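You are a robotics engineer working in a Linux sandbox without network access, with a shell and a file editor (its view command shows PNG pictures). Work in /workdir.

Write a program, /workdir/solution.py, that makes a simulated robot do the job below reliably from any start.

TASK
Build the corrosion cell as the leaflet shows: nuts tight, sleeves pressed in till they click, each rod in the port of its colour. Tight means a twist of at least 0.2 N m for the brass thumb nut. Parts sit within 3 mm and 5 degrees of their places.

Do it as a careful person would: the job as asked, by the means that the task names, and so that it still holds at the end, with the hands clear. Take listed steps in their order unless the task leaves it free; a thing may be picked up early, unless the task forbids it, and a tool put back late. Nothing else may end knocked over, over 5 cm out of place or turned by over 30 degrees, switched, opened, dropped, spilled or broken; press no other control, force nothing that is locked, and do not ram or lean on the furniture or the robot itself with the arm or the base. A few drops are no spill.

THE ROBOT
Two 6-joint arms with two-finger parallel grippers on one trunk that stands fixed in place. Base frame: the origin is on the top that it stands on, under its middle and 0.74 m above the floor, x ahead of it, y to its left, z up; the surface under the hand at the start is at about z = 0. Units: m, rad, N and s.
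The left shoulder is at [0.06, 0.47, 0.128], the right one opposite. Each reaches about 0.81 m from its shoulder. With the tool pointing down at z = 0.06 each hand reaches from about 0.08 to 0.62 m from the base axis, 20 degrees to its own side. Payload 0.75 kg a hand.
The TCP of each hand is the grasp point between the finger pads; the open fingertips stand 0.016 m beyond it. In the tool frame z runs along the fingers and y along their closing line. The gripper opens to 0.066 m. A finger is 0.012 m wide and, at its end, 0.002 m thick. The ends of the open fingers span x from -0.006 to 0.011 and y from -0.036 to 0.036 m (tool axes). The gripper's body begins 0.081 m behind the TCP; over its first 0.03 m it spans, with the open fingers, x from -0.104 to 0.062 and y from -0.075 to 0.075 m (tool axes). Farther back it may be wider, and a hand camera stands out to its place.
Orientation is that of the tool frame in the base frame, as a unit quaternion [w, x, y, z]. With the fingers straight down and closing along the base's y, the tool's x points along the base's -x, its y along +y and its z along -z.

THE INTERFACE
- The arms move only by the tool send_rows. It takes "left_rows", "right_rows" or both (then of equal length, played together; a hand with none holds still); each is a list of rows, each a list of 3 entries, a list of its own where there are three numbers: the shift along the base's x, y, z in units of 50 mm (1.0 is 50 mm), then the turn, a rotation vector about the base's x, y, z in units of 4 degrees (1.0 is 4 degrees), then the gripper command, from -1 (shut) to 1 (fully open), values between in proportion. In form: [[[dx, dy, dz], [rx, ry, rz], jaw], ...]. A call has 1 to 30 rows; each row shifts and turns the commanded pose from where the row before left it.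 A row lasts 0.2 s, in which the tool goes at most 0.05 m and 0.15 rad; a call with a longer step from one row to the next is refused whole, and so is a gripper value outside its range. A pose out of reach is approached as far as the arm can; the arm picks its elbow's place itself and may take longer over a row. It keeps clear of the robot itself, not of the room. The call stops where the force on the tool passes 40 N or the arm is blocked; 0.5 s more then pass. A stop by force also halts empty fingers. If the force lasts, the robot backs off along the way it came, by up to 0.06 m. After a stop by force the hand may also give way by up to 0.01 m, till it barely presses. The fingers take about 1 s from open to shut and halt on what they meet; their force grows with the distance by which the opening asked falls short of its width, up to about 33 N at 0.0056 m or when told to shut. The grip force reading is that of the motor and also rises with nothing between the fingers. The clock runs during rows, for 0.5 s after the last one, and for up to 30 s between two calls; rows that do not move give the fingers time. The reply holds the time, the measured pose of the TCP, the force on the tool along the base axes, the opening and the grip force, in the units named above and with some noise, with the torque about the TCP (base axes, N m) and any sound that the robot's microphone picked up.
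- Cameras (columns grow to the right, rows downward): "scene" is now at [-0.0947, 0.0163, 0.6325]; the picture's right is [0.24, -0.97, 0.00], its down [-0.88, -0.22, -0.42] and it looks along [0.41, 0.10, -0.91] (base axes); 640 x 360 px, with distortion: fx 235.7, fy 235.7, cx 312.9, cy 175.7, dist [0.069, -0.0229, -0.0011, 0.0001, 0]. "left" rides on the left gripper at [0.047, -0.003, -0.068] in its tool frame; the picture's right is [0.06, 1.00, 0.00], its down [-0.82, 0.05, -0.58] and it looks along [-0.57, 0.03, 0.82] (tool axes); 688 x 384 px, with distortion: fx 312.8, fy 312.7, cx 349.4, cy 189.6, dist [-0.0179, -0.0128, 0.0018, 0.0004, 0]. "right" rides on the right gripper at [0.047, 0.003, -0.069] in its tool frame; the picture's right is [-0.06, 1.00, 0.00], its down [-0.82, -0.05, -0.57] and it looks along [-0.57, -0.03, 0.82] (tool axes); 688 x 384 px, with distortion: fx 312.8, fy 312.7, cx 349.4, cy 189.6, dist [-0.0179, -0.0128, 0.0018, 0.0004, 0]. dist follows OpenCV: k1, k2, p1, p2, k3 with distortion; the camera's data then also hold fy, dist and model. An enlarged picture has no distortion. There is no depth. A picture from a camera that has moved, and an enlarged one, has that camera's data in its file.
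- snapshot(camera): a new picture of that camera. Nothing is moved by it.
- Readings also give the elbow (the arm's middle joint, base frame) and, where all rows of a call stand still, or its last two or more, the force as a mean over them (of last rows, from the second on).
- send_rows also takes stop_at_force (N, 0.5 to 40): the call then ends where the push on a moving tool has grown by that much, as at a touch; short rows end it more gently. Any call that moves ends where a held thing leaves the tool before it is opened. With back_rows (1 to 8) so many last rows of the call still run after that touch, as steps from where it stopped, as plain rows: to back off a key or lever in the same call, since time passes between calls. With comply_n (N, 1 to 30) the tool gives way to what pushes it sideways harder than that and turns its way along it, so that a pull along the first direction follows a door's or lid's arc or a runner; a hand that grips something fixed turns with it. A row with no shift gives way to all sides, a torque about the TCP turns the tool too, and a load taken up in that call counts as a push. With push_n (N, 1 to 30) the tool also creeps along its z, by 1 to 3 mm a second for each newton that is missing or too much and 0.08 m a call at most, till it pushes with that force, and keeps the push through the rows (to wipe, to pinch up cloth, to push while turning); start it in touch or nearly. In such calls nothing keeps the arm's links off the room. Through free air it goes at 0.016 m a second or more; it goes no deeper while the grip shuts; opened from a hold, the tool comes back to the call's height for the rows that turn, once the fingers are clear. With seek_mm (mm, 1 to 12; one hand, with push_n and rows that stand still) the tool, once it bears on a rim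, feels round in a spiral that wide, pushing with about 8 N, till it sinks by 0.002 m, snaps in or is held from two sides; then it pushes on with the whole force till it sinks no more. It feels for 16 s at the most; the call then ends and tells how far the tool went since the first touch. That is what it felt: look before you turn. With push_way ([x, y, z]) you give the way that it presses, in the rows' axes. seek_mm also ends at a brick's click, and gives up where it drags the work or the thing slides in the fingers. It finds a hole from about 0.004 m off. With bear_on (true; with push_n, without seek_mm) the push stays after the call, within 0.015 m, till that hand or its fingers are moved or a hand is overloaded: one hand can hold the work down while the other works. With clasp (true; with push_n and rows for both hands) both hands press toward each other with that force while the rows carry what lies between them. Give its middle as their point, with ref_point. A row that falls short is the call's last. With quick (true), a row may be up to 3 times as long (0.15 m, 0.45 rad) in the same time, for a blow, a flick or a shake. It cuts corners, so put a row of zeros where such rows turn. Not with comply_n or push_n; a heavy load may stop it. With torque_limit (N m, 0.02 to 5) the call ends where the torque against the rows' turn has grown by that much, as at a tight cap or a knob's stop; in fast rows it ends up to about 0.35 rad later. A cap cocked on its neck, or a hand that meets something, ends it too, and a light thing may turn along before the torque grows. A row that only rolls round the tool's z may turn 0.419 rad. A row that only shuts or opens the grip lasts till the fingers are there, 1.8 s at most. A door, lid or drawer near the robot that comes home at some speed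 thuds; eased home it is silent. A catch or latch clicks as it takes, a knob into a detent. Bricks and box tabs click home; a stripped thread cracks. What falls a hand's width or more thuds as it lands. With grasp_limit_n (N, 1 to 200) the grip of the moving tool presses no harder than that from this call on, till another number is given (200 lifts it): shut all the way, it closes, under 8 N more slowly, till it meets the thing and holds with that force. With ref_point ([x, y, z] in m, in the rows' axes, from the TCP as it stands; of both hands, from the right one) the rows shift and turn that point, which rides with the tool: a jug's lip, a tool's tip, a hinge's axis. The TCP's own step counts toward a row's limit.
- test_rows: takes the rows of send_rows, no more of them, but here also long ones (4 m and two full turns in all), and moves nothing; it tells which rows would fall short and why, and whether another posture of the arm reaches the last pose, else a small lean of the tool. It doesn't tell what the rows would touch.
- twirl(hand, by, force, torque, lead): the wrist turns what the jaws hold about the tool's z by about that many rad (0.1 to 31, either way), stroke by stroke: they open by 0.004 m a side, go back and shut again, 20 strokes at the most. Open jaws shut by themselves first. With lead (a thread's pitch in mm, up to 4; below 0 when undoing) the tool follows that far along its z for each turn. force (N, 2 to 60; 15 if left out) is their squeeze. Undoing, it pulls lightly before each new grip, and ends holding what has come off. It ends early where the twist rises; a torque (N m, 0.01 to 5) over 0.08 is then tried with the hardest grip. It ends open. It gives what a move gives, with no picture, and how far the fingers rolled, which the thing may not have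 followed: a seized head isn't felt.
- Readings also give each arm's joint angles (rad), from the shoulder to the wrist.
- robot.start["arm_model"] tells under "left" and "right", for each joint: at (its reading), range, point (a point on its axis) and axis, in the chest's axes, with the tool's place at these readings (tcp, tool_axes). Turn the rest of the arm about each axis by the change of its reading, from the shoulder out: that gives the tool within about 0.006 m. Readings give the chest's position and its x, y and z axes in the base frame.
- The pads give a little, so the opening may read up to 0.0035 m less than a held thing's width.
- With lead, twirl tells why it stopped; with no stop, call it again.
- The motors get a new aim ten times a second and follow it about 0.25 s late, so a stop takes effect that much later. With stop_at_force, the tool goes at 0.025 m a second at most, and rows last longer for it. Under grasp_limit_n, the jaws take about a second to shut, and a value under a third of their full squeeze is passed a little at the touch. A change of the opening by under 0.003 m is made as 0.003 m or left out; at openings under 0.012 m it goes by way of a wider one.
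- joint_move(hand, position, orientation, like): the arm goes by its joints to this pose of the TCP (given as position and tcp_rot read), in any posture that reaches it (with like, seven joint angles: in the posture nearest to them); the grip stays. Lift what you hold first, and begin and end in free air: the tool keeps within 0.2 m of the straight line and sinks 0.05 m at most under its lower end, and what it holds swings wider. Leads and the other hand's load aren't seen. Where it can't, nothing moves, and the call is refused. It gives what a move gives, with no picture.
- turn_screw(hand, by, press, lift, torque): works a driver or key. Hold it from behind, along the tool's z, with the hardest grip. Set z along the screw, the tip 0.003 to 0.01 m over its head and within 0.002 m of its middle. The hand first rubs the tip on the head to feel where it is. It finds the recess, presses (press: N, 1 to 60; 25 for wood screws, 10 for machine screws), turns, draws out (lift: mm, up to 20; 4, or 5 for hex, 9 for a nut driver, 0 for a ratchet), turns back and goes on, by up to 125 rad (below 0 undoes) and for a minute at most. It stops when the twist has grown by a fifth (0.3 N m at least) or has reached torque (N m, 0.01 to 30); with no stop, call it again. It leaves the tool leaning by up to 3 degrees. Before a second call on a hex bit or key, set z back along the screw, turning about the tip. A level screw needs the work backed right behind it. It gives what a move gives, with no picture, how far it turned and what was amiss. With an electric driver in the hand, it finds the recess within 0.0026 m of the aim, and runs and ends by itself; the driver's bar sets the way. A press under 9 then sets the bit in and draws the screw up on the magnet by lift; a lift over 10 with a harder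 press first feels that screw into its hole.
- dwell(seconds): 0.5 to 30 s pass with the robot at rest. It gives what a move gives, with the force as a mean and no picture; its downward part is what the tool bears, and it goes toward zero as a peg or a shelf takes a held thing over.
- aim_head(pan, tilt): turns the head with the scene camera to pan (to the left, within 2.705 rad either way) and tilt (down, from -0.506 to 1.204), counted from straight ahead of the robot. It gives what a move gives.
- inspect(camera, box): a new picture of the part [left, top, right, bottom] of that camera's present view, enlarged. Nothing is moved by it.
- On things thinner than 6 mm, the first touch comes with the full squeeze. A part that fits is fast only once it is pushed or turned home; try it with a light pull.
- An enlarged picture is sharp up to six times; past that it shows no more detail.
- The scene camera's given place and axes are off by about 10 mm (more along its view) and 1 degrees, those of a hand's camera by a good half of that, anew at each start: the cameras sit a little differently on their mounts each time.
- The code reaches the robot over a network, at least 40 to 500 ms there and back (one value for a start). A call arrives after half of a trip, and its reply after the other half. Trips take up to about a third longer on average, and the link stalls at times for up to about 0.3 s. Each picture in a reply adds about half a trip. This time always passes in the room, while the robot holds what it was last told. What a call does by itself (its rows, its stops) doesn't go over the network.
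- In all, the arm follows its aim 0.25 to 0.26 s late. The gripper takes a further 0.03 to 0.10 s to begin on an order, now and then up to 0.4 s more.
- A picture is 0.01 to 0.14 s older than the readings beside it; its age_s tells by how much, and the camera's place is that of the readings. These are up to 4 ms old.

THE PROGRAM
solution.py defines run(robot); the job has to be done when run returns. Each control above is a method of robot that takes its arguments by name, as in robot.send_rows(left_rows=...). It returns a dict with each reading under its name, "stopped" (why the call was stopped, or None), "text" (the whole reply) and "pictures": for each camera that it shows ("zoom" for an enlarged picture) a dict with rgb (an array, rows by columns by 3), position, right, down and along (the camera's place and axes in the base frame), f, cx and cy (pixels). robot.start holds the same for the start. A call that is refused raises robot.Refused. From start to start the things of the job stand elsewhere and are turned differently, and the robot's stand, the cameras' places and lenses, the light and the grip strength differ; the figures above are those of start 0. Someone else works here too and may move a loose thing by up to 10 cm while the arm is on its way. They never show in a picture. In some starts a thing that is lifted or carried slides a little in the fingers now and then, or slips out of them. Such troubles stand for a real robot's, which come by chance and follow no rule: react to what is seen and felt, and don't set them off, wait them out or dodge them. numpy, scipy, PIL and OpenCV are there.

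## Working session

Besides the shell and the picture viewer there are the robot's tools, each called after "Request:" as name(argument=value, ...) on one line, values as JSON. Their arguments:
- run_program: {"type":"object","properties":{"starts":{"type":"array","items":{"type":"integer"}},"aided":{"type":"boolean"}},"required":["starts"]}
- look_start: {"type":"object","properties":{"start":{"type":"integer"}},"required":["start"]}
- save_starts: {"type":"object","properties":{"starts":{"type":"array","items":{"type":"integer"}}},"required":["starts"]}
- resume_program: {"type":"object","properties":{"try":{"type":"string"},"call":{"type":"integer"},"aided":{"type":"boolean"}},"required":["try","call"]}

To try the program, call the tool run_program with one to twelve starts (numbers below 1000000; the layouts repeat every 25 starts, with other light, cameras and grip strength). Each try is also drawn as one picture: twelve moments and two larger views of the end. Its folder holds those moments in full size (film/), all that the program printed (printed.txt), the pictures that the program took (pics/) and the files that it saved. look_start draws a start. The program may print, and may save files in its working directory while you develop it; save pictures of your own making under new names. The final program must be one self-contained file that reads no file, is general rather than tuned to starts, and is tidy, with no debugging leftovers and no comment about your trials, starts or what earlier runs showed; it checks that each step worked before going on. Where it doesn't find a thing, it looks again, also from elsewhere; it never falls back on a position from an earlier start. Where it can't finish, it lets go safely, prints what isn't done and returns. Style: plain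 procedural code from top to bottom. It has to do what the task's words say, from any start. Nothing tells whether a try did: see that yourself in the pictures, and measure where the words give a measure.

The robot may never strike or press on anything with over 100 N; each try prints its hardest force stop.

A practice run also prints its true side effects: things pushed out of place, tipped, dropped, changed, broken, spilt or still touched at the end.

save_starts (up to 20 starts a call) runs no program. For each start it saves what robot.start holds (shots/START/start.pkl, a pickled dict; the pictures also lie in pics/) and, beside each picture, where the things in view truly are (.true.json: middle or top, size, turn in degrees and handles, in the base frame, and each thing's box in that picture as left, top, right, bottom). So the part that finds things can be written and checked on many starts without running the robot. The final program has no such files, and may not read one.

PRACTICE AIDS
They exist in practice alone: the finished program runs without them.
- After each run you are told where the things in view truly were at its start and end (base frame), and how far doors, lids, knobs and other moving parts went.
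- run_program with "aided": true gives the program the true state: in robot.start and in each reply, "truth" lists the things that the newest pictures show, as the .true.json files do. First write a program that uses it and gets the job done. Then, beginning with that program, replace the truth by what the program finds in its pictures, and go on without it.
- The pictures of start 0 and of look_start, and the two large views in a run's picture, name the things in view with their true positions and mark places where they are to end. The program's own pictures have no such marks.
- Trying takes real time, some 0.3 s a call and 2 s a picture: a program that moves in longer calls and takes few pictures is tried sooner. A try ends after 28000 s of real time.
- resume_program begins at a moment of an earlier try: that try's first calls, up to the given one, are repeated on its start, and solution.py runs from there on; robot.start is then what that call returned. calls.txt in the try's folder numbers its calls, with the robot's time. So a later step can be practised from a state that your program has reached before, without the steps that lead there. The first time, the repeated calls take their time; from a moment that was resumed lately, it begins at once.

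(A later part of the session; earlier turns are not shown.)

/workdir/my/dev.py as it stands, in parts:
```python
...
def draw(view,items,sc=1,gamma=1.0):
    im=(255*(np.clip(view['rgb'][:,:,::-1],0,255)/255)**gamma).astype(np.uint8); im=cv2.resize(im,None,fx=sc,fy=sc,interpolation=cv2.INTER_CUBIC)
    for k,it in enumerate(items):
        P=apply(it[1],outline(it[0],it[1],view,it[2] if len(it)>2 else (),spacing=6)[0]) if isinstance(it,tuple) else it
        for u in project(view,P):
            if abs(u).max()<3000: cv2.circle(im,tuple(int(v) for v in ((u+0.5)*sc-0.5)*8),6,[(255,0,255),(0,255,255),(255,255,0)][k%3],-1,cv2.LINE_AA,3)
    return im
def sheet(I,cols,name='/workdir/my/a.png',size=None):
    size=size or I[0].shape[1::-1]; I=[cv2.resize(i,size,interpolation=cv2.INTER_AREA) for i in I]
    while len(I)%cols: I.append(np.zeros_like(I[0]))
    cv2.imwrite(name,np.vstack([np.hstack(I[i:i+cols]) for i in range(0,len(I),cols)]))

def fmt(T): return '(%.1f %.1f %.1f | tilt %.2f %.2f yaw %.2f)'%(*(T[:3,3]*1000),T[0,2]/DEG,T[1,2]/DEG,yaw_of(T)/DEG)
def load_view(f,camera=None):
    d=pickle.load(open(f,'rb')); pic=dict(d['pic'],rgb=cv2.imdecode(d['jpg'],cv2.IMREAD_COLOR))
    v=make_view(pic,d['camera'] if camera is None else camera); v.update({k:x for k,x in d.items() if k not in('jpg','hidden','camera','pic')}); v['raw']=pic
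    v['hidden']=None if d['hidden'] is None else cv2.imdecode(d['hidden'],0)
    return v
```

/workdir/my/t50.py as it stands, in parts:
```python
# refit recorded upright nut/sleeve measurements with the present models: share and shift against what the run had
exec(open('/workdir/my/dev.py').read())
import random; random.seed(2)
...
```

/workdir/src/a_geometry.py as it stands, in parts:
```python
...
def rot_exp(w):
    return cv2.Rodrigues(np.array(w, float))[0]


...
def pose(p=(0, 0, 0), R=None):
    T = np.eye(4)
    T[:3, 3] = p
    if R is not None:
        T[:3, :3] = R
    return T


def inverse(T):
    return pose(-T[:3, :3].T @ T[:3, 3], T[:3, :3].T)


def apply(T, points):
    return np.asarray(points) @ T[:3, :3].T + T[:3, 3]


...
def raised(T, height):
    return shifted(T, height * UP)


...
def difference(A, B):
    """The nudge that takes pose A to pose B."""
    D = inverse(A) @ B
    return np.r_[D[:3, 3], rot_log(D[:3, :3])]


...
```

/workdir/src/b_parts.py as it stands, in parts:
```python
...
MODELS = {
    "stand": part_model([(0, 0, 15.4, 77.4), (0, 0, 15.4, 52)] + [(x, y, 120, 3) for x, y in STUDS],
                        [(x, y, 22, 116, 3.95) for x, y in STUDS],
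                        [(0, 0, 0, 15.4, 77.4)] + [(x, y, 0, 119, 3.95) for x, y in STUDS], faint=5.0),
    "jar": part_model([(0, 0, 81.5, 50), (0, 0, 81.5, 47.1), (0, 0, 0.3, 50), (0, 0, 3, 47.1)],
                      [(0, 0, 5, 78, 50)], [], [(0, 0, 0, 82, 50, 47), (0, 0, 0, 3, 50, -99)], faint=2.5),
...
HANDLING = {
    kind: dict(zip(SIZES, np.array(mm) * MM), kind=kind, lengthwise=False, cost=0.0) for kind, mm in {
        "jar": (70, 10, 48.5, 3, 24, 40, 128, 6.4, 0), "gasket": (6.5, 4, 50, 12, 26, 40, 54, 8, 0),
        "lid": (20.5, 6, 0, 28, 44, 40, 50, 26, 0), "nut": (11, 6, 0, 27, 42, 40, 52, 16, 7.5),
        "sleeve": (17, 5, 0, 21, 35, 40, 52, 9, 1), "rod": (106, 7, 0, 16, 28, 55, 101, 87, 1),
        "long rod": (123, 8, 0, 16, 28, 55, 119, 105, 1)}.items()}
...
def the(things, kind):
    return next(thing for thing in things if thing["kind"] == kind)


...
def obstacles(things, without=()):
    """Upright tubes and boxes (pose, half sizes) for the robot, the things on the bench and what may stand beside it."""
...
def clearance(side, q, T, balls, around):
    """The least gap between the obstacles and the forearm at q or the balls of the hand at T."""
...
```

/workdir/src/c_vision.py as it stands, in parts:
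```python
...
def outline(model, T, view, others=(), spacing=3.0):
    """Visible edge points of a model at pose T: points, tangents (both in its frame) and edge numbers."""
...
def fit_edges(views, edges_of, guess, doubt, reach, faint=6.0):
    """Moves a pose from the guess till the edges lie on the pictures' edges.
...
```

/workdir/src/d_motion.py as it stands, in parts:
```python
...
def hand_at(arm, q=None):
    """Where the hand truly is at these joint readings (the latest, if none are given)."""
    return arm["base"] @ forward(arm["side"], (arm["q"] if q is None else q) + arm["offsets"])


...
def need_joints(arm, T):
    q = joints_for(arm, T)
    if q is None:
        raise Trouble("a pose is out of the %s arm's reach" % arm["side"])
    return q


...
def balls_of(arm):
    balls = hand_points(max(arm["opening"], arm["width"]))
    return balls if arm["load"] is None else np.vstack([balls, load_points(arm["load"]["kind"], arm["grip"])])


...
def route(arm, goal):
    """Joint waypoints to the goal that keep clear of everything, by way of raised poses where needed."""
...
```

View /workdir/my/a.png

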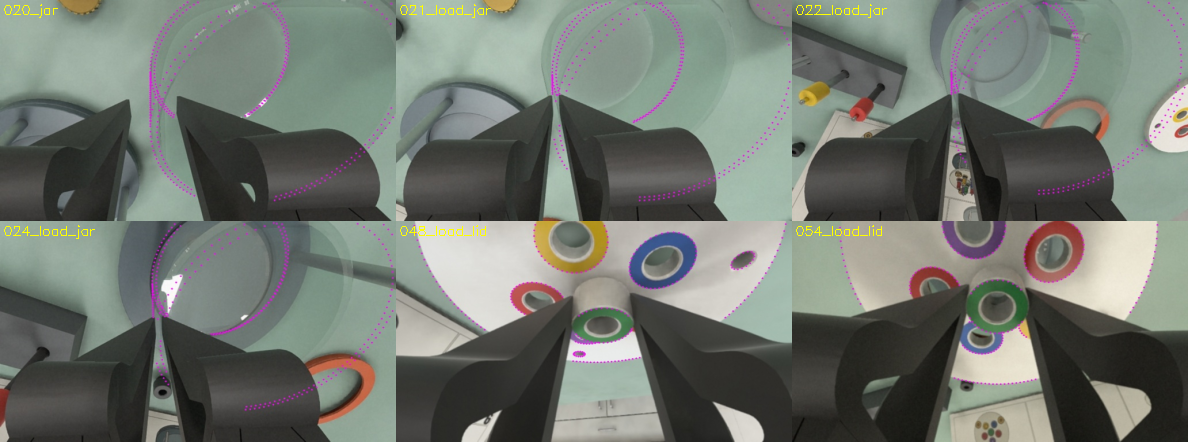

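```bash
cd /workdir && cat my/dev.py my/z_hooks.py my/y7.py my/y6.py my/lg.sh my/ed.py; ls runs | tail -30
```

```text
import sys,pickle,glob,os
for f in sorted(glob.glob('/workdir/src/[a-z]_*.py')): exec(compile(open(f).read(),f,'exec'))
np.set_printoptions(precision=2,suppress=True,linewidth=200)
def draw(view,items,sc=1,gamma=1.0):
    im=(255*(np.clip(view['rgb'][:,:,::-1],0,255)/255)**gamma).astype(np.uint8); im=cv2.resize(im,None,fx=sc,fy=sc,interpolation=cv2.INTER_CUBIC)
    for k,it in enumerate(items):
        P=apply(it[1],outline(it[0],it[1],view,it[2] if len(it)>2 else (),spacing=6)[0]) if isinstance(it,tuple) else it
        for u in project(view,P):
            if abs(u).max()<3000: cv2.circle(im,tuple(int(v) for v in ((u+0.5)*sc-0.5)*8),6,[(255,0,255),(0,255,255),(255,255,0)][k%3],-1,cv2.LINE_AA,3)
    return im
def sheet(I,cols,name='/workdir/my/a.png',size=None):
    size=size or I[0].shape[1::-1]; I=[cv2.resize(i,size,interpolation=cv2.INTER_AREA) for i in I]
    while len(I)%cols: I.append(np.zeros_like(I[0]))
    cv2.imwrite(name,np.vstack([np.hstack(I[i:i+cols]) for i in range(0,len(I),cols)]))

def fmt(T): return '(%.1f %.1f %.1f | tilt %.2f %.2f yaw %.2f)'%(*(T[:3,3]*1000),T[0,2]/DEG,T[1,2]/DEG,yaw_of(T)/DEG)
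def load_view(f,camera=None):
    d=pickle.load(open(f,'rb')); pic=dict(d['pic'],rgb=cv2.imdecode(d['jpg'],cv2.IMREAD_COLOR))
    v=make_view(pic,d['camera'] if camera is None else camera); v.update({k:x for k,x in d.items() if k not in('jpg','hidden','camera','pic')}); v['raw']=pic
    v['hidden']=None if d['hidden'] is None else cv2.imdecode(d['hidden'],0)
    return v
# ---- development hooks (not part of the final program)
import os as _os, pickle as _pk, time as _time, traceback as _tb
np.set_printoptions(precision=2,suppress=True,linewidth=200)
_LOG=open('log.txt','w'); _os.makedirs('dbg',exist_ok=True); _os.makedirs('states',exist_ok=True)
_S={'calls':0,'clock':0,'n':0,'t0':_time.time(),'truth':None}
def note(*a): print('[%d|%.0f|%.0f]'%(_S['calls'],_S['clock'],_time.time()-_S['t0']),*a,file=_LOG,flush=True)
def fmt(T): return '(%.1f %.1f %.1f | tilt %.1f %.1f yaw %.1f)'%(*(T[:3,3]*1000),T[0,2]/DEG,T[1,2]/DEG,yaw_of(T)/DEG)
def tru(kind,T):
    w={'rod':'electrode','long rod':'electrode'}.get(kind,kind); c=[t for t in _S['truth'] or [] if t['name'].split()[-1] in (w,kind.split()[-1])]
    if not c: return ''
    t=min(c,key=lambda t:length(np.subtract(t['centre'][:2],T[:2,3])))
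    return 'TRUE %.0f %.0f z %.0f..%.0f yaw %s'%(t['centre'][0]*1e3,t['centre'][1]*1e3,t['foot_top_z'][0]*1e3,t['foot_top_z'][1]*1e3,t.get('yaw')) if length(np.subtract(t['centre'][:2],T[:2,3]))<0.06 else ''
class Wrap:
    def __init__(s,rb): s.rb=rb; s.start=rb.start; s.Refused=rb.Refused
    def __getattr__(s,name):
        def call(**k):
            r=getattr(s.rb,name)(**k); _S['calls']+=1; _S['clock']=r.get('clock',_S['clock'])
            if r.get('truth'): _S['truth']=r['truth']
            extra=[l for l in r['text'].split('\n') if not l.startswith(('clock','left_','right_','chest','head pan','left joints allow','right joints allow','taken')) and 'times; it has' not in l]
            if name not in('snapshot','inspect','joint_move') and (r['stopped'] or 'heard' in r['text'] or 'out of reach' in r['text'] or 'push_n' in k):
                h=k.get('hand') or ('left' if 'left_rows' in k else 'right')
                note('   >',name,'F',r.get(h+'_ft_force'),'w',r.get(h+'_gripper_width'),'|',' / '.join(extra)[:420])
            return r
        return call
def _draw(view,P):
    im=np.ascontiguousarray((255*(np.clip(view['rgb'][:,:,::-1],0,255)/255)**0.8).astype(np.uint8))
    for k,pts in enumerate(P):
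        for u in project(view,pts):
            if abs(u).max()<3000: cv2.circle(im,tuple(int(v) for v in u*8),7,[(255,0,255),(0,255,255),(255,255,0)][k%3],-1,cv2.LINE_AA,3)
    return im
def dbg(view,name,*items,others=(),**extra):
    _S['n']+=1; f='dbg/%03d_%s'%(_S['n'],name.replace(' ','_'))
    cv2.imwrite(f+'.jpg',_draw(view,[apply(T,outline(MODELS[k],T,view,others,7)[0]) for k,T in items]))
    d={k:v for k,v in view.items() if k not in('rgb','raw','hidden','hsv')}; d['pic']={k:v for k,v in view['raw'].items() if k!='rgb'}
    d['jpg']=cv2.imencode('.jpg',np.clip(view['raw']['rgb'],0,255).astype(np.uint8),[cv2.IMWRITE_JPEG_QUALITY,97])[1]; d['hidden']=None if view['hidden'] is None else cv2.imencode('.png',view['hidden'])[1]; d.update(extra,others=others)
    _pk.dump(d,open(f+'.pkl','wb'))
    return '#%d'%_S['n']
_make_view=make_view
def make_view(picture,camera):
    v=_make_view(picture,camera); v['raw']=picture; return v
def checkpoint(job):
    rb=job['robot']
    for o in [job]+job['arms']: o['robot']=None
    _pk.dump(dict(job=job,calls=_S['calls'],pictures={k:dict(p,rgb=p['rgb'][:,:,:1]*0) for k,p in rb.start['pictures'].items()}),open('states/%d.pkl'%_S['calls'],'wb'))
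    for o in [job]+job['arms']: o['robot']=rb
    return ''
def trouble_picture(job):
    return _tb.format_exc().strip().split('\n')[-3].strip()[-60:]
def load_state(path,robot):
    pass
    d=_pk.load(open(path,'rb')); _S['calls']=d['calls']; robot.start=dict(robot.start,pictures=d['pictures']); job=d['job']
    for o in [job]+job['arms']: o['robot']=robot
    for t in job['things']: t.setdefault('tried',[])
    return job
_run=run
def run(robot):
    try: _run(Wrap(robot))
    finally: note('END','rss %.0f MB cpu %.0f'%(_res.getrusage(0).ru_maxrss/1e3,_time.process_time())); print('calls',_S['calls'],'clock %.0f'%_S['clock'],'real %.0f'%(_time.time()-_S['t0']))
import resource as _res
_end=note
# practice only: lets go of large parts on purpose, to exercise the recovery
_pick,_travel,_rows,_install_all=pick,travel,rows_between,install_all
_D={'plan':{},'now':None,'moving':None}
def _dropped(arm,why):
    name=arm['load']['kind']; set_opening(arm,arm['hold']['width']+0.008); arm['robot'].dwell(seconds=1.5); r=arm['robot'].snapshot(camera='scene')
    note('DROP',why,name,[{k:v for k,v in t.items() if k not in('box','handles')} for t in r.get('truth',[]) if name in t['name']]); _D['now']=None
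    raise Trouble('let go on purpose')
def pick(arm,part,how,aslant=False):
    _D['now']=None; _pick(arm,part,how,aslant); _D['now']=_D['plan'].pop(part['kind'],None)
    if _D['now']=='lift': _dropped(arm,'after lift')
def rows_between(poses,opening):
    rows=_rows(poses,opening)
    if _D['moving'] and len(rows)>7:
        k=int(_D['moving'][0]*(len(rows)-6)); jaw=2*_D['moving'][1]/FULL_OPENING-1; _D['moving']=None
        rows=rows[:k]+[[r[0],r[1],jaw] for r in rows[k:]]; _D['arm']['opening']=(jaw+1)/2*FULL_OPENING
    return rows
def travel(arm,T):
    if arm['load'] is not None and _D['now'] not in(None,'lift'):
        park(arm['other']); _D['arm']=arm; _D['moving']=(_D['now'],arm['hold']['width']+0.008); _travel(arm,T); _dropped(arm,'on the way %.2f'%_D['now'])
    _travel(arm,T)
def install_all(job,name,places):
    if name=='nut': raise Trouble('end of the test')
    persist(job,install_next,name,[pose(np.array(places[0])*MM)],tries=4)
_run0=_run
def _run(robot):
    rng=np.random.default_rng(int(robot.start['pictures']['scene']['rgb'].astype(np.int64).sum())%100000)
    way=['jar','gasket','gasket','lid','lid'][rng.integers(5)]
    _D['plan']={k:float(rng.uniform(0.1,0.9)) if k==way else 'lift' for k in('jar','gasket','lid')}
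    if way=='gasket' and rng.random()<0.5: _D['plan']['lid']=float(rng.uniform(0.1,0.9))
    note('DROP PLAN',_D['plan']); _run0(robot)
# practice only: lets go of small parts on purpose, to exercise the recovery
_lift,_travel=lift,travel
_D={'picks':0,'plan':{}}
_pick=pick
def _drop(arm,why):
    note('DROP',why,arm['load']['name'],fmt(hand_at(arm)@arm['grip'])); set_opening(arm,0.04); arm['robot'].dwell(seconds=1.0); _D['now']=None
    raise Trouble('let go on purpose')
def pick(arm,part,how,aslant=False):
    _D['now']=None
    if part['kind'] in SMALL and not aslant: _D['picks']+=1; _D['now']=_D['plan'].get(_D['picks'])
    _pick(arm,part,how,aslant)
    if _D['now']=='lift': _drop(arm,'after lift')
def travel(arm,T):
    if arm['load'] is not None and _D.get('now') not in(None,'lift'):
        park(arm['other']); way=route(arm,need_joints(arm,T)); k=_D['now']*(len(way)-1); i=int(k); q=way[i]+(way[i+1]-way[i])*(k-i)
        travel_joints(arm,q); _drop(arm,'on the way')
    _travel(arm,T)
_run0=_run
def _run(robot):
    rng=np.random.default_rng(int(robot.start['pictures']['scene']['rgb'].astype(np.int64).sum())%100000)
    a,b=rng.choice(np.arange(1,11),2,replace=False)
    _D['plan']={int(a):'lift',int(rng.integers(11,17)) if rng.random()<0.5 else int(b):float(rng.uniform(0.1,0.9))}
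    note('DROP PLAN',_D['plan']); _run0(robot)
#!/bin/bash
# lg.sh rundir from to [pattern]  -> compact log lines between two call numbers
awk -F'[][|]' -v a=${2:-0} -v b=${3:-99999} '/^\[/{c=$2} c>=a&&c<=b' /workdir/runs/$(cd /workdir/runs; ls -d $1 2>/dev/null || ls -d $1*)/log.txt | grep -v '  spot\|  placing\|span\|torque grew' | grep -E "${4:-.}" | sed -E 's/ TRUE/ T/g; s/\| tilt/|/g; s/^\[([0-9]+)\|[0-9]+\|[0-9]+\]/\1/; s/ was \([^)]*\)//; s/ +/ /g; s/yaw //g; s/-0\.0 /0 /g; s/ 0\.0 / 0 /g' | cut -c1-${W:-170}
import glob as _g
def _p(f): return _g.glob('/workdir/src/'+f+'*')[0]
def sub(f,a,b):
    s=open(_p(f)).read(); assert s.count(a)==1,(f,s.count(a),a); open(_p(f),'w').write(s.replace(a,b))
def cut(f,start,end,new):
    s=open(_p(f)).read(); i=s.index(start); j=len(s) if end is None else s.index(end,i); open(_p(f),'w').write(s[:i]+new+s[j:])
033_start6
033_start8
034_start10
035_start10
036_start10
037_start10
038_start25
038_start27
038_start28
038_start29
038_start30
038_start33
038_start34
038_start35
038_start40
038_start41
038_start57
038_start61
039_start1
039_start12
039_start13
039_start14
039_start17
039_start18
039_start19
039_start2
039_start28
039_start5
039_start6
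039_start8
```

```bash
cd /workdir && W=220 my/lg.sh 039_start2 0 400 '.' | grep -v 'any way\|evidence -\|line_up\|sight\|calibrated\|^ \|rods' | sed -n 1,70p
```

```text
0 DROP PLAN {'jar': 'lift', 'gasket': 'lift', 'lid': 0.34975243460462063}
0 STEP clear_the_view [] 
9 STEP calibrate_all [] 
19 scene view #1
19 range 0.0
75 scene view #14
75 eye [ -3.16 -21.07 11.57 10.64 8.56 2.53] misfit 0.55
75 stock 
75 STEP install_next ['jar'] 
75 PLAN jar right [80. 0.] 0.686768170439501
77 measure jar #15 (160.9 -42.6 -0.3 | 0.1 -0.1 0.0) 0.71 T 158 -43 z 0..82 -8.0
80 closed in (0.6 0.4 0.5 | 0.1 0 0.1)
81 measure jar #16 (161.3 -43.6 0.5 | 0 -0.1 0.0) 0.58 T 158 -43 z 0..82 -8.0
82 closed 0.0046 33.3
84 load jar #17 0.61 [ 0.13 0.24 1.81 -0.66 0.18 -0.04] (160.3 -45.5 34.3 | 0.8 0.6 -0.1) T 158 -46 z 34..118 -8.0
87 DROP after lift jar [{'name': 'glass jar', 'centre': [0.156, -0.038, 0.041], 'size': [0.1, 0.1, 0.082], 'yaw': -10.0, 'tilt': 0, 'foot_top_z': [0.0, 0.082]}]
87 TROUBLE let go on purpose File "solution.py", line 2397, in _dropped
89 STEP install_next ['jar'] 
100 scene view #18
100 searching ['jar'] []
100 PLAN jar right [50. 0.] 0.6900497152201595
102 measure jar #19 (159.8 -38.2 -0.3 | 0 0.1 -0.0) 0.67 T 156 -38 z 0..82 -10.0
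105 closed in (0.1 0.4 1.0 | 0.1 -0.1 -0.4)
106 measure jar #20 (159.7 -38.2 0 | 0 0 -0.0) 0.54 T 156 -38 z 0..82 -10.0
107 closed 0.0042 32.6
109 load jar #21 0.38 [ 0.07 -0.16 -0.51 0.51 -2.33 -0.03] (161.6 -38.3 33.8 | -1.7 -0.8 0.4) T 160 -44 z -1..98 -11.0
111 load jar #22 0.44 [ 0.44 -0.18 2.77 -0.07 -0.75 -0.29] (330.8 -61.4 136.0 | -0.8 -0.5 -28.3) T 326 -66 z 105..202 -40.0
112 measure stand #23 (329.7 -61.4 0.2 | 0 -0.1 1.5) 0.91 T 326 -60 z 0..120 -88.0
115 load jar #24 0.43 [ 0.34 -0.59 0.12 0.57 7.89 -0.34] (323.4 -62.8 29.6 | 6.1 2.1 -28.2) T 328 -59 z 9..93 -41.0
128 > send_rows F [2.2, 3.0, 1.2] w 0.0034 | stops so far: 1, the hardest at 40 N / stopped in row 9 (right hand): the force on the tool passed its limit at 40 N (the readings are from after the stop); the commanded pose
128 TROUBLE the right arm was stopped on its way: stopped in row 9 (right hand): the force on the tool passed its limit at 40 N (the readings are from after the stop); the commanded pose is now the measured one File "sol
130 load jar #25 0.45 [-0.35 -0.14 5.58 0.32 -0.41 -0.21] (334.4 -58.6 139.8 | -0.9 0.1 -27.3) T 328 -57 z 131..214 -41.0
134 load jar #26 0.48 [ 0.2 -0. 7.51 0.36 -0.19 -0.44] (161.3 -39.1 30.5 | -0.5 0.3 0.6) T 156 -40 z 28..113 -13.0
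136 set down [-0.18 0.26 1.48] [-0.3 1. 5.4]
139 STEP install_next ['jar'] 
139 PLAN jar right [130. 0.] 0.7036746442182182
141 measure jar #27 (158.0 -37.7 0.6 | 0.1 -0.1 0.0) 0.61 T 155 -38 z 0..82 -14.0
145 closed in (-0.5 0.4 0.1 | -0.1 -0.1 -0.2)
146 measure jar #28 (157.4 -37.7 1.0 | 0 -0.1 0.0) 0.59 T 155 -38 z 0..82 -14.0
147 closed 0.0046 33.4
149 load jar #29 0.62 [-0.18 -0.31 1.15 0.59 -0.92 0.09] (156.7 -36.8 33.9 | 0.3 -0.6 -0.2) T 155 -38 z 35..117 -14.0
151 load jar #30 0.58 [ 0.17 -0.65 0.04 -0.2 -0.25 -0.19] (330.9 -62.1 133.7 | 0 -0.1 -103.4) T 326 -61 z 134..219 -117.0
152 measure stand #31 (329.6 -61.3 0 | 0 -0.1 1.5) 0.89 T 326 -60 z 0..120 -88.0
155 load jar #32 0.53 [-0.24 -0.4 2.14 0.5 0.81 0.12] (332.6 -59.3 25.7 | -0.5 -0.4 -103.6) T 328 -59 z 29..112 -117.0
158 dipped to -6.2 of -6.4 [-1.95 -1.41 -6.18] [-0.5 -0.4 -3.1]
158 lowered to 0.2 [-1.95 -1.41 0.22] drift [0. 0. 0.]
163 measure stand #33 (329.8 -61.4 0.1 | 0.1 0 1.5) 0.95 T 326 -60 z 0..120 -88.0
164 measure jar #34 (329.4 -61.6 8.5 | 0 0 -103.5) 0.85 T 326 -60 z 9..91 -118.0
164 seated jar [-0.36 -0.24 -0.62]
164 STEP install_next ['gasket'] 
164 PLAN gasket left [310. -5.] 2.7240941458695582
167 measure gasket #35 (410.0 134.1 -0.7 | 0 0 -0.0) 0.95 T 406 137 z 0..11 -106.0
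170 closed in (-0.5 0.7 0.2 | 0 0.1 0.0)
171 measure gasket #36 (409.9 133.9 -1.3 | -0.1 0 -0.0) 0.93 T 406 137 z 0..11 -106.0
172 closed 0.0114 33.5
174 load gasket #37 0.90 [ 0.72 -0.13 0.44 -0.14 -0.2 -0.53] (410.0 133.0 39.8 | -0.4 0.2 0.5) T 406 136 z 41..52 -104.0
177 DROP after lift gasket [{'name': 'orange rim gasket', 'centre': [0.406, 0.134, 0.006], 'size': [0.112, 0.112, 0.011], 'yaw': -104.0, 'tilt': 0, 'foot_top_z': [0.0, 0.011]}]
177 TROUBLE let go on purpose File "solution.py", line 2397, in _dropped
179 STEP install_next ['gasket'] 
190 scene view #38
190 searching ['gasket'] []
190 PLAN gasket left [340. -5.] 2.7293637530860577
192 measure gasket #39 (409.5 131.6 -0.9 | 0 -0.1 -0.0) 0.97 T 406 134 z 0..11 -104.0
196 closed in (0.3 -0.1 -0.5 | 0.1 -0.2 -0.2)
197 measure gasket #40 (409.3 131.4 -1.3 | -0.1 -0.1 -0.0) 0.94 T 406 134 z 0..11 -104.0
198 closed 0.011 33.5
200 load gasket #41 0.89 [ 0.37 -0.74 0.26 -0.07 0.08 -0.38] (408.7 129.9 39.6 | -0.1 0.1 0.2) T 405 133 z 41..52 -104.0
203 load gasket #42 0.74 [-0.13 -0.67 1.74 -0.7 0.12 -0.25] (330.6 -58.9 140.7 | -0.6 1.0 -153.1) T 327 -58 z 137..153 103.0
204 measure stand #43 (329.5 -61.4 -0.1 | 0.1 0 1.5) 0.74 T 326 -60 z 0..120 -88.0
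207 load gasket #44 0.88 [-0.12 0.55 1.96 -0.94 0.01 -0.07] (330.4 -65.0 91.7 | -0.2 1.2 -153.2) T 327 -64 z 91..105 103.0
```

```bash
cd /workdir && grep -h ' load jar' runs/03[2389]_*/log.txt | sed -E 's/^\[[^]]*\] //' | awk '{print $4}' | sort -n | awk '{a[NR]=$1} END{for(i=1;i<=NR;i+=int(NR/20)) printf "%s ",a[i]; print NR}'; grep ' load jar' runs/03[2389]_*/log.txt | sed -E 's/\[[0-9|]*\] //; s/runs\///; s/\/log.txt//' | awk '$4<0.5' | cut -c1-200
```

```text
0.38 0.48 0.50 0.52 0.53 0.54 0.55 0.56 0.57 0.58 0.58 0.59 0.60 0.61 0.62 0.63 0.64 0.65 0.66 0.67 0.70 161
032_start11:load jar #32 0.46 [ 1.31  0.13 -1.59 -0.68 -0.74  0.82] (247.8 -0.5 26.2 | tilt -1.3 0.3 yaw 31.4) TRUE 251 -5 z 24..109 yaw -32.0
032_start4:load jar #18 0.48 [-0.09  0.1   0.11  0.16  1.98 -0.06] (244.0 -28.6 134.2 | tilt 2.1 -1.1 yaw 28.2) TRUE 240 -27 z 134..218 yaw -77.0
032_start5:load jar #22 0.49 [ 0.42  0.02  1.97  0.05 -1.4   0.25] (170.5 19.0 19.6 | tilt -1.3 1.7 yaw -41.0) TRUE 157 16 z 20..104 yaw -176.0
033_start10:load jar #18 0.48 [ 0.1   0.17  3.49 -0.05  0.13  0.08] (169.0 -28.4 130.3 | tilt 0.4 -0.5 yaw 52.4) TRUE 166 -26 z 122..209 yaw -17.0
033_start14:load jar #17 0.46 [-0.05  0.7   1.73  0.09 -1.48  0.17] (310.9 104.3 33.4 | tilt 1.1 -0.8 yaw -0.3) TRUE 302 109 z 34..119 yaw -87.0
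033_start44:load jar #20 0.48 [-0.15 -0.4   3.52  0.22 -1.04 -0.14] (301.0 0.6 26.0 | tilt -1.5 1.9 yaw 39.2) TRUE 298 0 z 24..112 yaw 32.0
033_start6:load jar #20 0.46 [ 0.26 -0.26  1.02 -0.02  0.01  0.09] (304.5 -4.4 27.5 | tilt -0.8 1.1 yaw 44.3) TRUE 309 -9 z 25..110 yaw -53.0
039_start1:load jar #17 0.46 [ 0.14 -1.4   6.51  0.34 -0.41  0.08] (83.2 167.3 29.5 | tilt 0.2 0.1 yaw -0.2) TRUE 88 170 z 36..119 yaw -86.0
039_start1:load jar #24 0.49 [-0.07 -0.02 -0.06  0.01 -0.13 -0.04] (173.0 -1.7 22.3 | tilt -0.3 0.8 yaw 12.3) TRUE 174 -2 z 22..105 yaw -75.0
039_start14:load jar #17 0.48 [-0.59 -0.8   0.4   0.86 -2.19 -1.1 ] (315.6 110.0 36.2 | tilt -0.1 -2.3 yaw 0.7) TRUE 306 114 z 34..117 yaw -86.0
039_start2:load jar #21 0.38 [ 0.07 -0.16 -0.51  0.51 -2.33 -0.03] (161.6 -38.3 33.8 | tilt -1.7 -0.8 yaw 0.4) TRUE 160 -44 z -1..98 yaw -11.0
039_start2:load jar #22 0.44 [ 0.44 -0.18  2.77 -0.07 -0.75 -0.29] (330.8 -61.4 136.0 | tilt -0.8 -0.5 yaw -28.3) TRUE 326 -66 z 105..202 yaw -40.0
039_start2:load jar #24 0.43 [ 0.34 -0.59  0.12  0.57  7.89 -0.34] (323.4 -62.8 29.6 | tilt 6.1 2.1 yaw -28.2) TRUE 328 -59 z 9..93 yaw -41.0
039_start2:load jar #25 0.45 [-0.35 -0.14  5.58  0.32 -0.41 -0.21] (334.4 -58.6 139.8 | tilt -0.9 0.1 yaw -27.3) TRUE 328 -57 z 131..214 yaw -41.0
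039_start2:load jar #26 0.48 [ 0.2  -0.    7.51  0.36 -0.19 -0.44] (161.3 -39.1 30.5 | tilt -0.5 0.3 yaw 0.6) TRUE 156 -40 z 28..113 yaw -13.0
```

```bash
cd /workdir && cat > my/t52.py <<'EOF'
exec(open('/workdir/my/dev.py').read())
import time
def rot_x(a): return rot_exp((a,0,0))
def fits_of(view,kind,hand,grip):
    model=MODELS[kind]; pinch=hand@pose((0,0,0.008)); part=inverse(pinch)@hand@grip
    def edges_of(T,view):
        points,tangents,_=outline(model,T@part,view); return apply(part,points),tangents@part[:3,:3].T
    def fit(slide,swing,tip,lean):
        doubt=[0.002,0.001,0.002,max(0.4*lean,0.3*abs(tip)),lean,0.03 if model['radius']>0.02 else 0]
        T,share,_=fit_edges([view],edges_of,pinch@pose((0,0,slide),rot_exp((tip,swing,0))),doubt,0.003,model['faint'])
        return share,T,(slide,swing,tip)
    a=[fit(*s) for s in [(0,0,0,.006),(.003,0,0,.006),(0,0,0,.05),(.003,0,0,.05),(0,.04,0,.05),(0,-.04,0,.05)]]
    b=[fit(s,0,t,0.06) for s in (0.006,0.011,0.016) for t in (0,-0.08,0.08,-0.16,0.16,-0.24,0.24)]
    return pinch,part,a,b
I=[]
for f in sys.argv[1:]:
    v=load_view(f); t=time.time()
    kind=f.split('load_')[1][:-4].replace('_',' ')
    pinch,part,a,b=fits_of(v,kind,v['hand'],v['grip'])
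    A=max(a,key=lambda e:e[0]); B=max(b,key=lambda e:e[0])
    print(f[5:],'%.2f'%A[0],difference(pinch,A[1])*[1e3,1e3,1e3,57.3,57.3,57.3],'| %.2f'%B[0],difference(pinch,B[1])*[1e3,1e3,1e3,57.3,57.3,57.3],B[2],'%.1fs'%(time.time()-t))
    I.append(draw(v,[(MODELS[kind],B[1]@part)],1,0.8))
sheet(I[:9],3,size=(500,280))
EOF
python3 my/t52.py runs/039_start2/dbg/0{21,22,24,25,26,29}_load_jar.pkl runs/039_start1/dbg/0{17,24}_load_jar.pkl runs/039_start14/dbg/017_load_jar.pkl
```

```text
039_start2/dbg/021_load_jar.pkl 0.39 [ 0.08 -0.13 -0.44  0.48 -2.38 -0.04] | 0.56 [-0.04 -0.19 16.08  8.59  0.87  0.08] (0.016, 0, 0.16) 0.9s
039_start2/dbg/022_load_jar.pkl 0.43 [ 0.45 -0.19  2.72 -0.07 -0.77 -0.3 ] | 0.50 [ 0.45  0.19 16.4   9.42  1.06 -0.17] (0.016, 0, 0.16) 0.9s
039_start2/dbg/024_load_jar.pkl 0.47 [-0.03 -0.1   2.96  0.01 -0.01  0.05] | 0.58 [ 0.41 -0.8  14.91  1.38  1.44 -0.22] (0.016, 0, 0) 0.5s
039_start2/dbg/025_load_jar.pkl 0.45 [-0.03  0.14 -0.36  0.14 -2.89  0.01] | 0.53 [ 0.38 -0.29 15.28  0.06  0.88 -0.33] (0.016, 0, 0) 0.5s
039_start2/dbg/026_load_jar.pkl 0.43 [-0.02  0.26 -0.31  0.43  1.36 -0.06] | 0.57 [ 0.38  0.43 10.2  -0.02  1.09 -0.21] (0.011, 0, 0) 0.5s
039_start2/dbg/029_load_jar.pkl 0.63 [-0.19 -0.3   1.14  0.6  -0.93  0.09] | 0.49 [-0.34 -0.51  4.72  0.43 -0.4   0.15] (0.006, 0, 0) 0.5s
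039_start1/dbg/017_load_jar.pkl 0.50 [ 0.71  0.39 -1.44 -0.33  1.62  0.48] | 0.48 [ 0.13 -1.39  6.54  0.36 -0.4   0.08] (0.006, 0, 0) 0.5s
039_start1/dbg/024_load_jar.pkl 0.48 [ 0.03 -0.34  0.27 -0.07 -0.2  -0.03] | 0.44 [ 0.35  0.27  4.84 -0.15  0.77  0.26] (0.006, 0, 0) 0.5s
039_start14/dbg/017_load_jar.pkl 0.50 [-0.72 -1.58  0.07 -0.23 -0.26 -0.66] | 0.31 [-1.08  0.65  4.35  3.58 -1.78  0.09] (0.006, 0, 0.08) 0.5s
```

View /workdir/my/a.png

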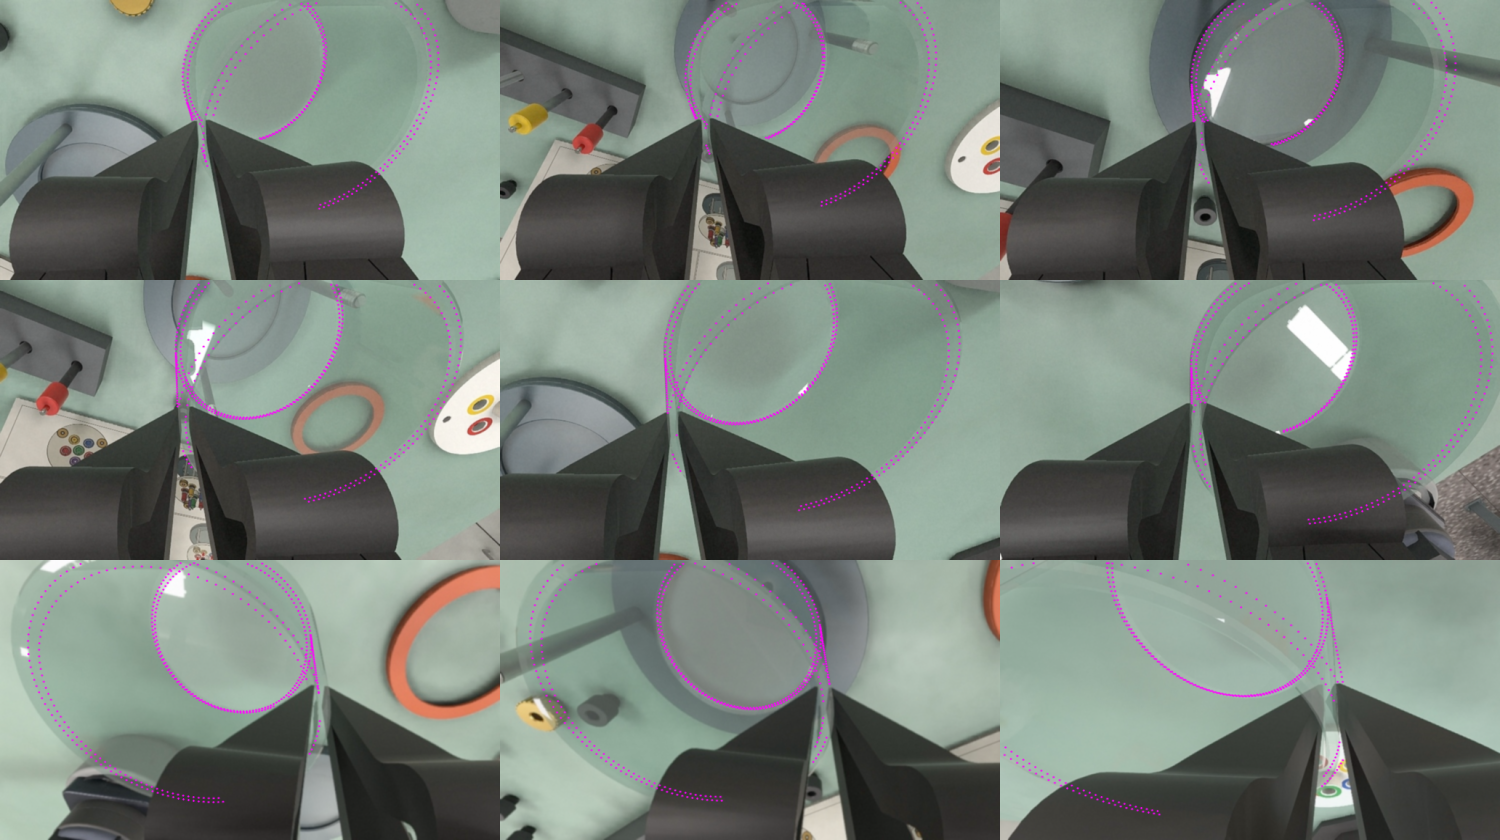

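```bash
cd /workdir && W=260 my/lg.sh 039_start14 170 400 '.' | grep -v 'any way\|evidence -\|line_up\|sight\|calibrated\|^ \|rods' | sed -n '/lid/,$p' | head -50; tail -5 runs/039_start14/printed.txt
```

```text
201 STEP install_next ['lid'] 
201 PLAN lid left [ 50. -20.] 3.3286560672887795
204 measure stand #40 (392.7 -65.0 0 | 0 0.0 86.9) 0.85 T 386 -57 z 0..120 -3.0
206 measure lid #41 (204.6 273.8 -0.1 | 0.1 0 24.8) 1.00 T 199 282 z 0..28 -65.0
208 closed in (-1.4 0 0.5 | 0 0.2 -0.3)
209 measure lid #42 (204.5 273.7 0.3 | 0 0 24.8) 0.99 T 199 282 z 0..28 -65.0
210 closed 0.0286 32.5
212 load lid #43 0.98 [-0.7 0.14 0.64 -0.06 0.16 -0.08] (204.8 276.4 37.1 | 0.2 -0.4 25.1) T 199 285 z 36..66 -65.0
213 > send_rows F [6.9, -11.1, 4.7] w 0.0356 | heard: thud
216 DROP on the way 0.54 lid [{'name': 'white cell lid', 'centre': [0.329, 0.127, 0.014], 'size': [0.156, 0.156, 0.028], 'yaw': -37.0, 'tilt': 0, 'foot_top_z': [0.0, 0.028]}]
216 TROUBLE let go on purpose File "solution.py", line 2397, in _dropped
219 STEP install_next ['lid'] 
230 scene view #44
230 searching ['lid'] []
230 PLAN lid right [70. 20.] 2.257775489910132
232 measure stand #45 (393.0 -65.4 0.3 | 0 0 86.7) 0.68 T 386 -57 z 0..120 -3.0
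234 measure lid #46 (338.4 121.0 1.5 | -0.2 -0.1 52.5) 0.99 T 329 127 z 0..28 -37.0
238 closed in (0.5 0.6 0.7 | -0.2 -0.1 -0.1)
239 measure lid #47 (338.5 121.5 1.8 | -0.3 0 52.5) 0.88 T 329 128 z 0..28 -37.0
240 closed 0.0283 33.1
242 load lid #48 0.89 [-1.42 -0.07 0.05 0.34 -0.38 -0.03] (341.3 124.1 42.6 | -0.6 -0.2 52.5) T 332 130 z 40..69 -37.0
243 > send_rows F [-3.1, -4.9, -3.1] w 0.0283 | stops so far: 1, the hardest at 40 N / stopped in row 4 (right hand): the force on the tool passed its limit at 40 N (the readings are from after the stop); the commanded pose is now the measured one
243 TROUBLE the right arm was stopped on its way: stopped in row 4 (right hand): the force on the tool passed its limit at 40 N (the readings are from after the stop); the commanded pose is now the measured one File "solution.py", line 756, in play_freely
244 > send_rows F [7.5, 17.7, -4.3] w 0.0283 | right hand out of reach, approached as far as the arm can: row 5 (row 5: the arm is stretched; short by 0.01 m and 0 rad) / stops so far: 1, the hardest at 40 N
246 load lid #49 0.89 [-0.01 0.01 -0. 0.01 0. -0.01] (333.3 108.9 41.9 | 1.7 4.7 52.2) T 324 116 z 31..76 -38.0
250 load lid #50 0.89 [ 0.01 -0. -0.02 0.01 0.01 0.01] (338.4 122.8 43.2 | -0.1 -0.1 52.6) T 329 129 z 41..70 -37.0
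253 set down [ 0.08 -2.7 1.35] [ -5. -10.4 -5.5]
256 STEP install_next ['lid'] 
256 PLAN lid left [270. 20.] 3.2220655732698953
260 measure stand #51 (392.9 -65.1 -0.1 | 0.1 0.1 86.9) 0.83 T 386 -57 z 0..120 -3.0
262 measure lid #52 (335.7 116.9 -0.4 | 0 0.2 51.7) 1.00 T 330 125 z 0..28 -38.0
266 closed in (-0.4 0.4 0.4 | -0.1 0 0.2)
267 measure lid #53 (335.6 117.0 -0.4 | 0 0.2 51.6) 0.94 T 330 125 z 0..28 -38.0
268 closed 0.0283 32.9
270 load lid #54 0.96 [ 0.55 0.6 -0.11 -0.03 -0.29 -0.04] (335.8 118.0 38.2 | 0.1 -0.3 51.8) T 330 126 z 38..68 -38.0
272 load lid #55 0.95 [ 0. 0.01 0.01 -0.01 -0.04 -0.02] (388.6 -65.3 148.3 | 0.2 0.7 86.5) T 382 -57 z 147..178 -3.0
275 load lid #56 0.95 [ 0.01 -0.01 -0.02 -0.02 -0.03 0. ] (392.1 -65.9 121.0 | 0.1 -0.1 86.7) T 386 -58 z 121..150 -3.0
290 dipped to -2.1 of -10.0 [ 1.23 -0.22 -2.07] [ 3.2 -8.1 8.8]
292 load lid #57 0.91 [ 0.17 0. -0.25 -0.01 -1.65 -0. ] (392.3 -64.6 98.5 | 0.1 -0.1 86.8) T 386 -56 z 98..127 -3.0
292 rubbed to -21.3 [ -0.59 0.49 -21.35] [ 5. -7.6 -2.8]
293 sink [ 0.11 -0.17 2.67] [-3.4 6.5 -3.6] 0.0283
293 lowered to 0.7 [ 0.12 -0.37 0.67] drift [0. 0. 0.]
298 measure lid #58 (393.5 -65.6 93.9 | 0 0.1 86.9) 0.99 T 387 -57 z 94..122 -3.0
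298 seated lid [ 0.6 -0.57 -0. ]
298 STEP clear_the_hands [] 
299 STEP free_the_hands [] 
299 END rss 307 MB cpu 88
Trouble: let go on purpose
Trouble: the right arm was stopped on its way: stopped in row 4 (right hand): the force on the tool passed its limit at 40 N (the readings are from after the stop); the commanded pose is now the measured one
Stopped: end of the test
Not done: nut not in place, nut not in place, nut not in place, sleeve not in place, sleeve not in place, sleeve not in place, sleeve not in place, sleeve not in place, sleeve not in place, green rod not in place, red rod not in place, red rod not in place, yellow rod not in place, blue rod not in place, purple rod not in place
calls 299 clock 560 real 827
```

```bash
cd /workdir && ls runs/039_start14/states runs/039_start14/ && sed -n '243,246p' runs/039_start14/calls.txt | cut -c1-900; cat > my/t53.py <<'EOF'
exec(open('/workdir/my/dev.py').read())
def note(*a): print(*a)
d=pickle.load(open('runs/039_start14/states/219.pkl','rb')); job=d['job']
v=load_view('runs/039_start14/dbg/048_load_lid.pkl')
arm=job['arms'][0]; lid=the(job['things'],'lid'); lid['pose']=v['T']
arm['q']=arm['aim']=v['q']; arm['load']=lid; arm['grip']=inverse(v['hand'])@v['T']; arm['hold']=HANDLING['lid']; arm['opening']=0; arm['width']=0.028
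print(v['q'])
seat=the(job['things'],'stand')['pose']@pose((0,0,0.094))
goal=need_joints(arm,raised(seat,0.05)@inverse(arm['grip']))
way=route(arm,goal)
for q in way: print(q,fmt(hand_at(arm,q)@arm['grip']),'%.3f'%clearance('right',q,hand_at(arm,q),balls_of(arm),obstacles(arm['things'],[lid])))
for t in job['things']:
    if t['pose'] is not None: print(t['name'],fmt(t['pose']))
EOF
python3 my/t53.py
```

```text
runs/039_start14/:
calls.txt
dbg
film
film.png
log.txt
pics
printed.txt
solution.py
states

runs/039_start14/states:
0.pkl
146.pkl
161.pkl
201.pkl
219.pkl
256.pkl
298.pkl
299.pkl
75.pkl
9.pkl
94.pkl
243 452.1 s send_rows
244 453.9 s send_rows
245 455.2 s send_rows
246 455.5 s snapshot
[ 1.12  1.    0.49  0.09  1.28 -0.08]
[ 1.12  1.    0.49  0.09  1.28 -0.08] (341.3 124.1 42.6 | tilt -0.65 -0.23 yaw 52.54) 0.037
[ 1.12  0.88  0.59  0.09  1.3  -0.08] (333.3 110.3 82.6 | tilt -0.65 -0.23 yaw 52.54) 0.042
[ 1.15  0.88  0.46  0.08  1.43 -0.05] (317.3 110.3 122.6 | tilt -0.65 -0.23 yaw 52.54) 0.049
[ 1.15  0.76  0.46  0.08  1.53 -0.05] (307.0 87.4 189.8 | tilt -1.15 -1.27 yaw 52.65) 0.079
[ 0.76  0.45  1.14  0.37  1.37 -1.06] (392.7 -65.0 144.0 | tilt -0.00 0.00 yaw 86.89) 0.022
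leaflet (510.0 48.0 0.0 | tilt 0.00 0.00 yaw 0.00)
rack (430.0 -324.0 0.0 | tilt 0.00 0.00 yaw 0.00)
stand (392.7 -65.0 0.0 | tilt 0.00 0.00 yaw 86.89)
jar (393.8 -64.9 9.0 | tilt 0.00 0.00 yaw 31.89)
gasket (393.8 -64.9 83.0 | tilt 0.00 0.00 yaw 41.89)
lid (341.3 124.1 42.6 | tilt -0.65 -0.23 yaw 52.54)
nut (327.9 -270.6 0.0 | tilt 0.00 0.00 yaw 0.00)
nut (336.1 -478.6 0.0 | tilt 0.00 0.00 yaw 0.00)
nut (552.7 -405.1 0.0 | tilt 0.00 0.00 yaw -0.00)
sleeve (439.2 -526.9 0.0 | tilt 0.00 0.00 yaw 0.00)
sleeve (143.0 -379.6 0.0 | tilt 0.00 0.00 yaw 0.00)
sleeve (278.3 -289.9 0.0 | tilt 0.00 0.00 yaw -0.00)
sleeve (557.3 -320.7 0.0 | tilt 0.00 0.00 yaw -0.00)
sleeve (166.5 -229.8 0.0 | tilt 0.00 0.00 yaw 0.00)
sleeve (105.8 -21.3 0.0 | tilt 0.00 0.00 yaw -0.00)
green rod (430.0 -347.0 6.0 | tilt 0.00 0.00 yaw 0.00)
red rod (430.0 -209.0 6.0 | tilt 0.00 0.00 yaw 0.00)
red rod (430.0 -393.0 6.0 | tilt 0.00 0.00 yaw 0.00)
yellow rod (430.0 -255.0 6.0 | tilt 0.00 0.00 yaw 0.00)
blue rod (430.0 -301.0 6.0 | tilt 0.00 0.00 yaw 0.00)
purple rod (430.0 -439.0 6.0 | tilt 0.00 0.00 yaw 0.00)
```

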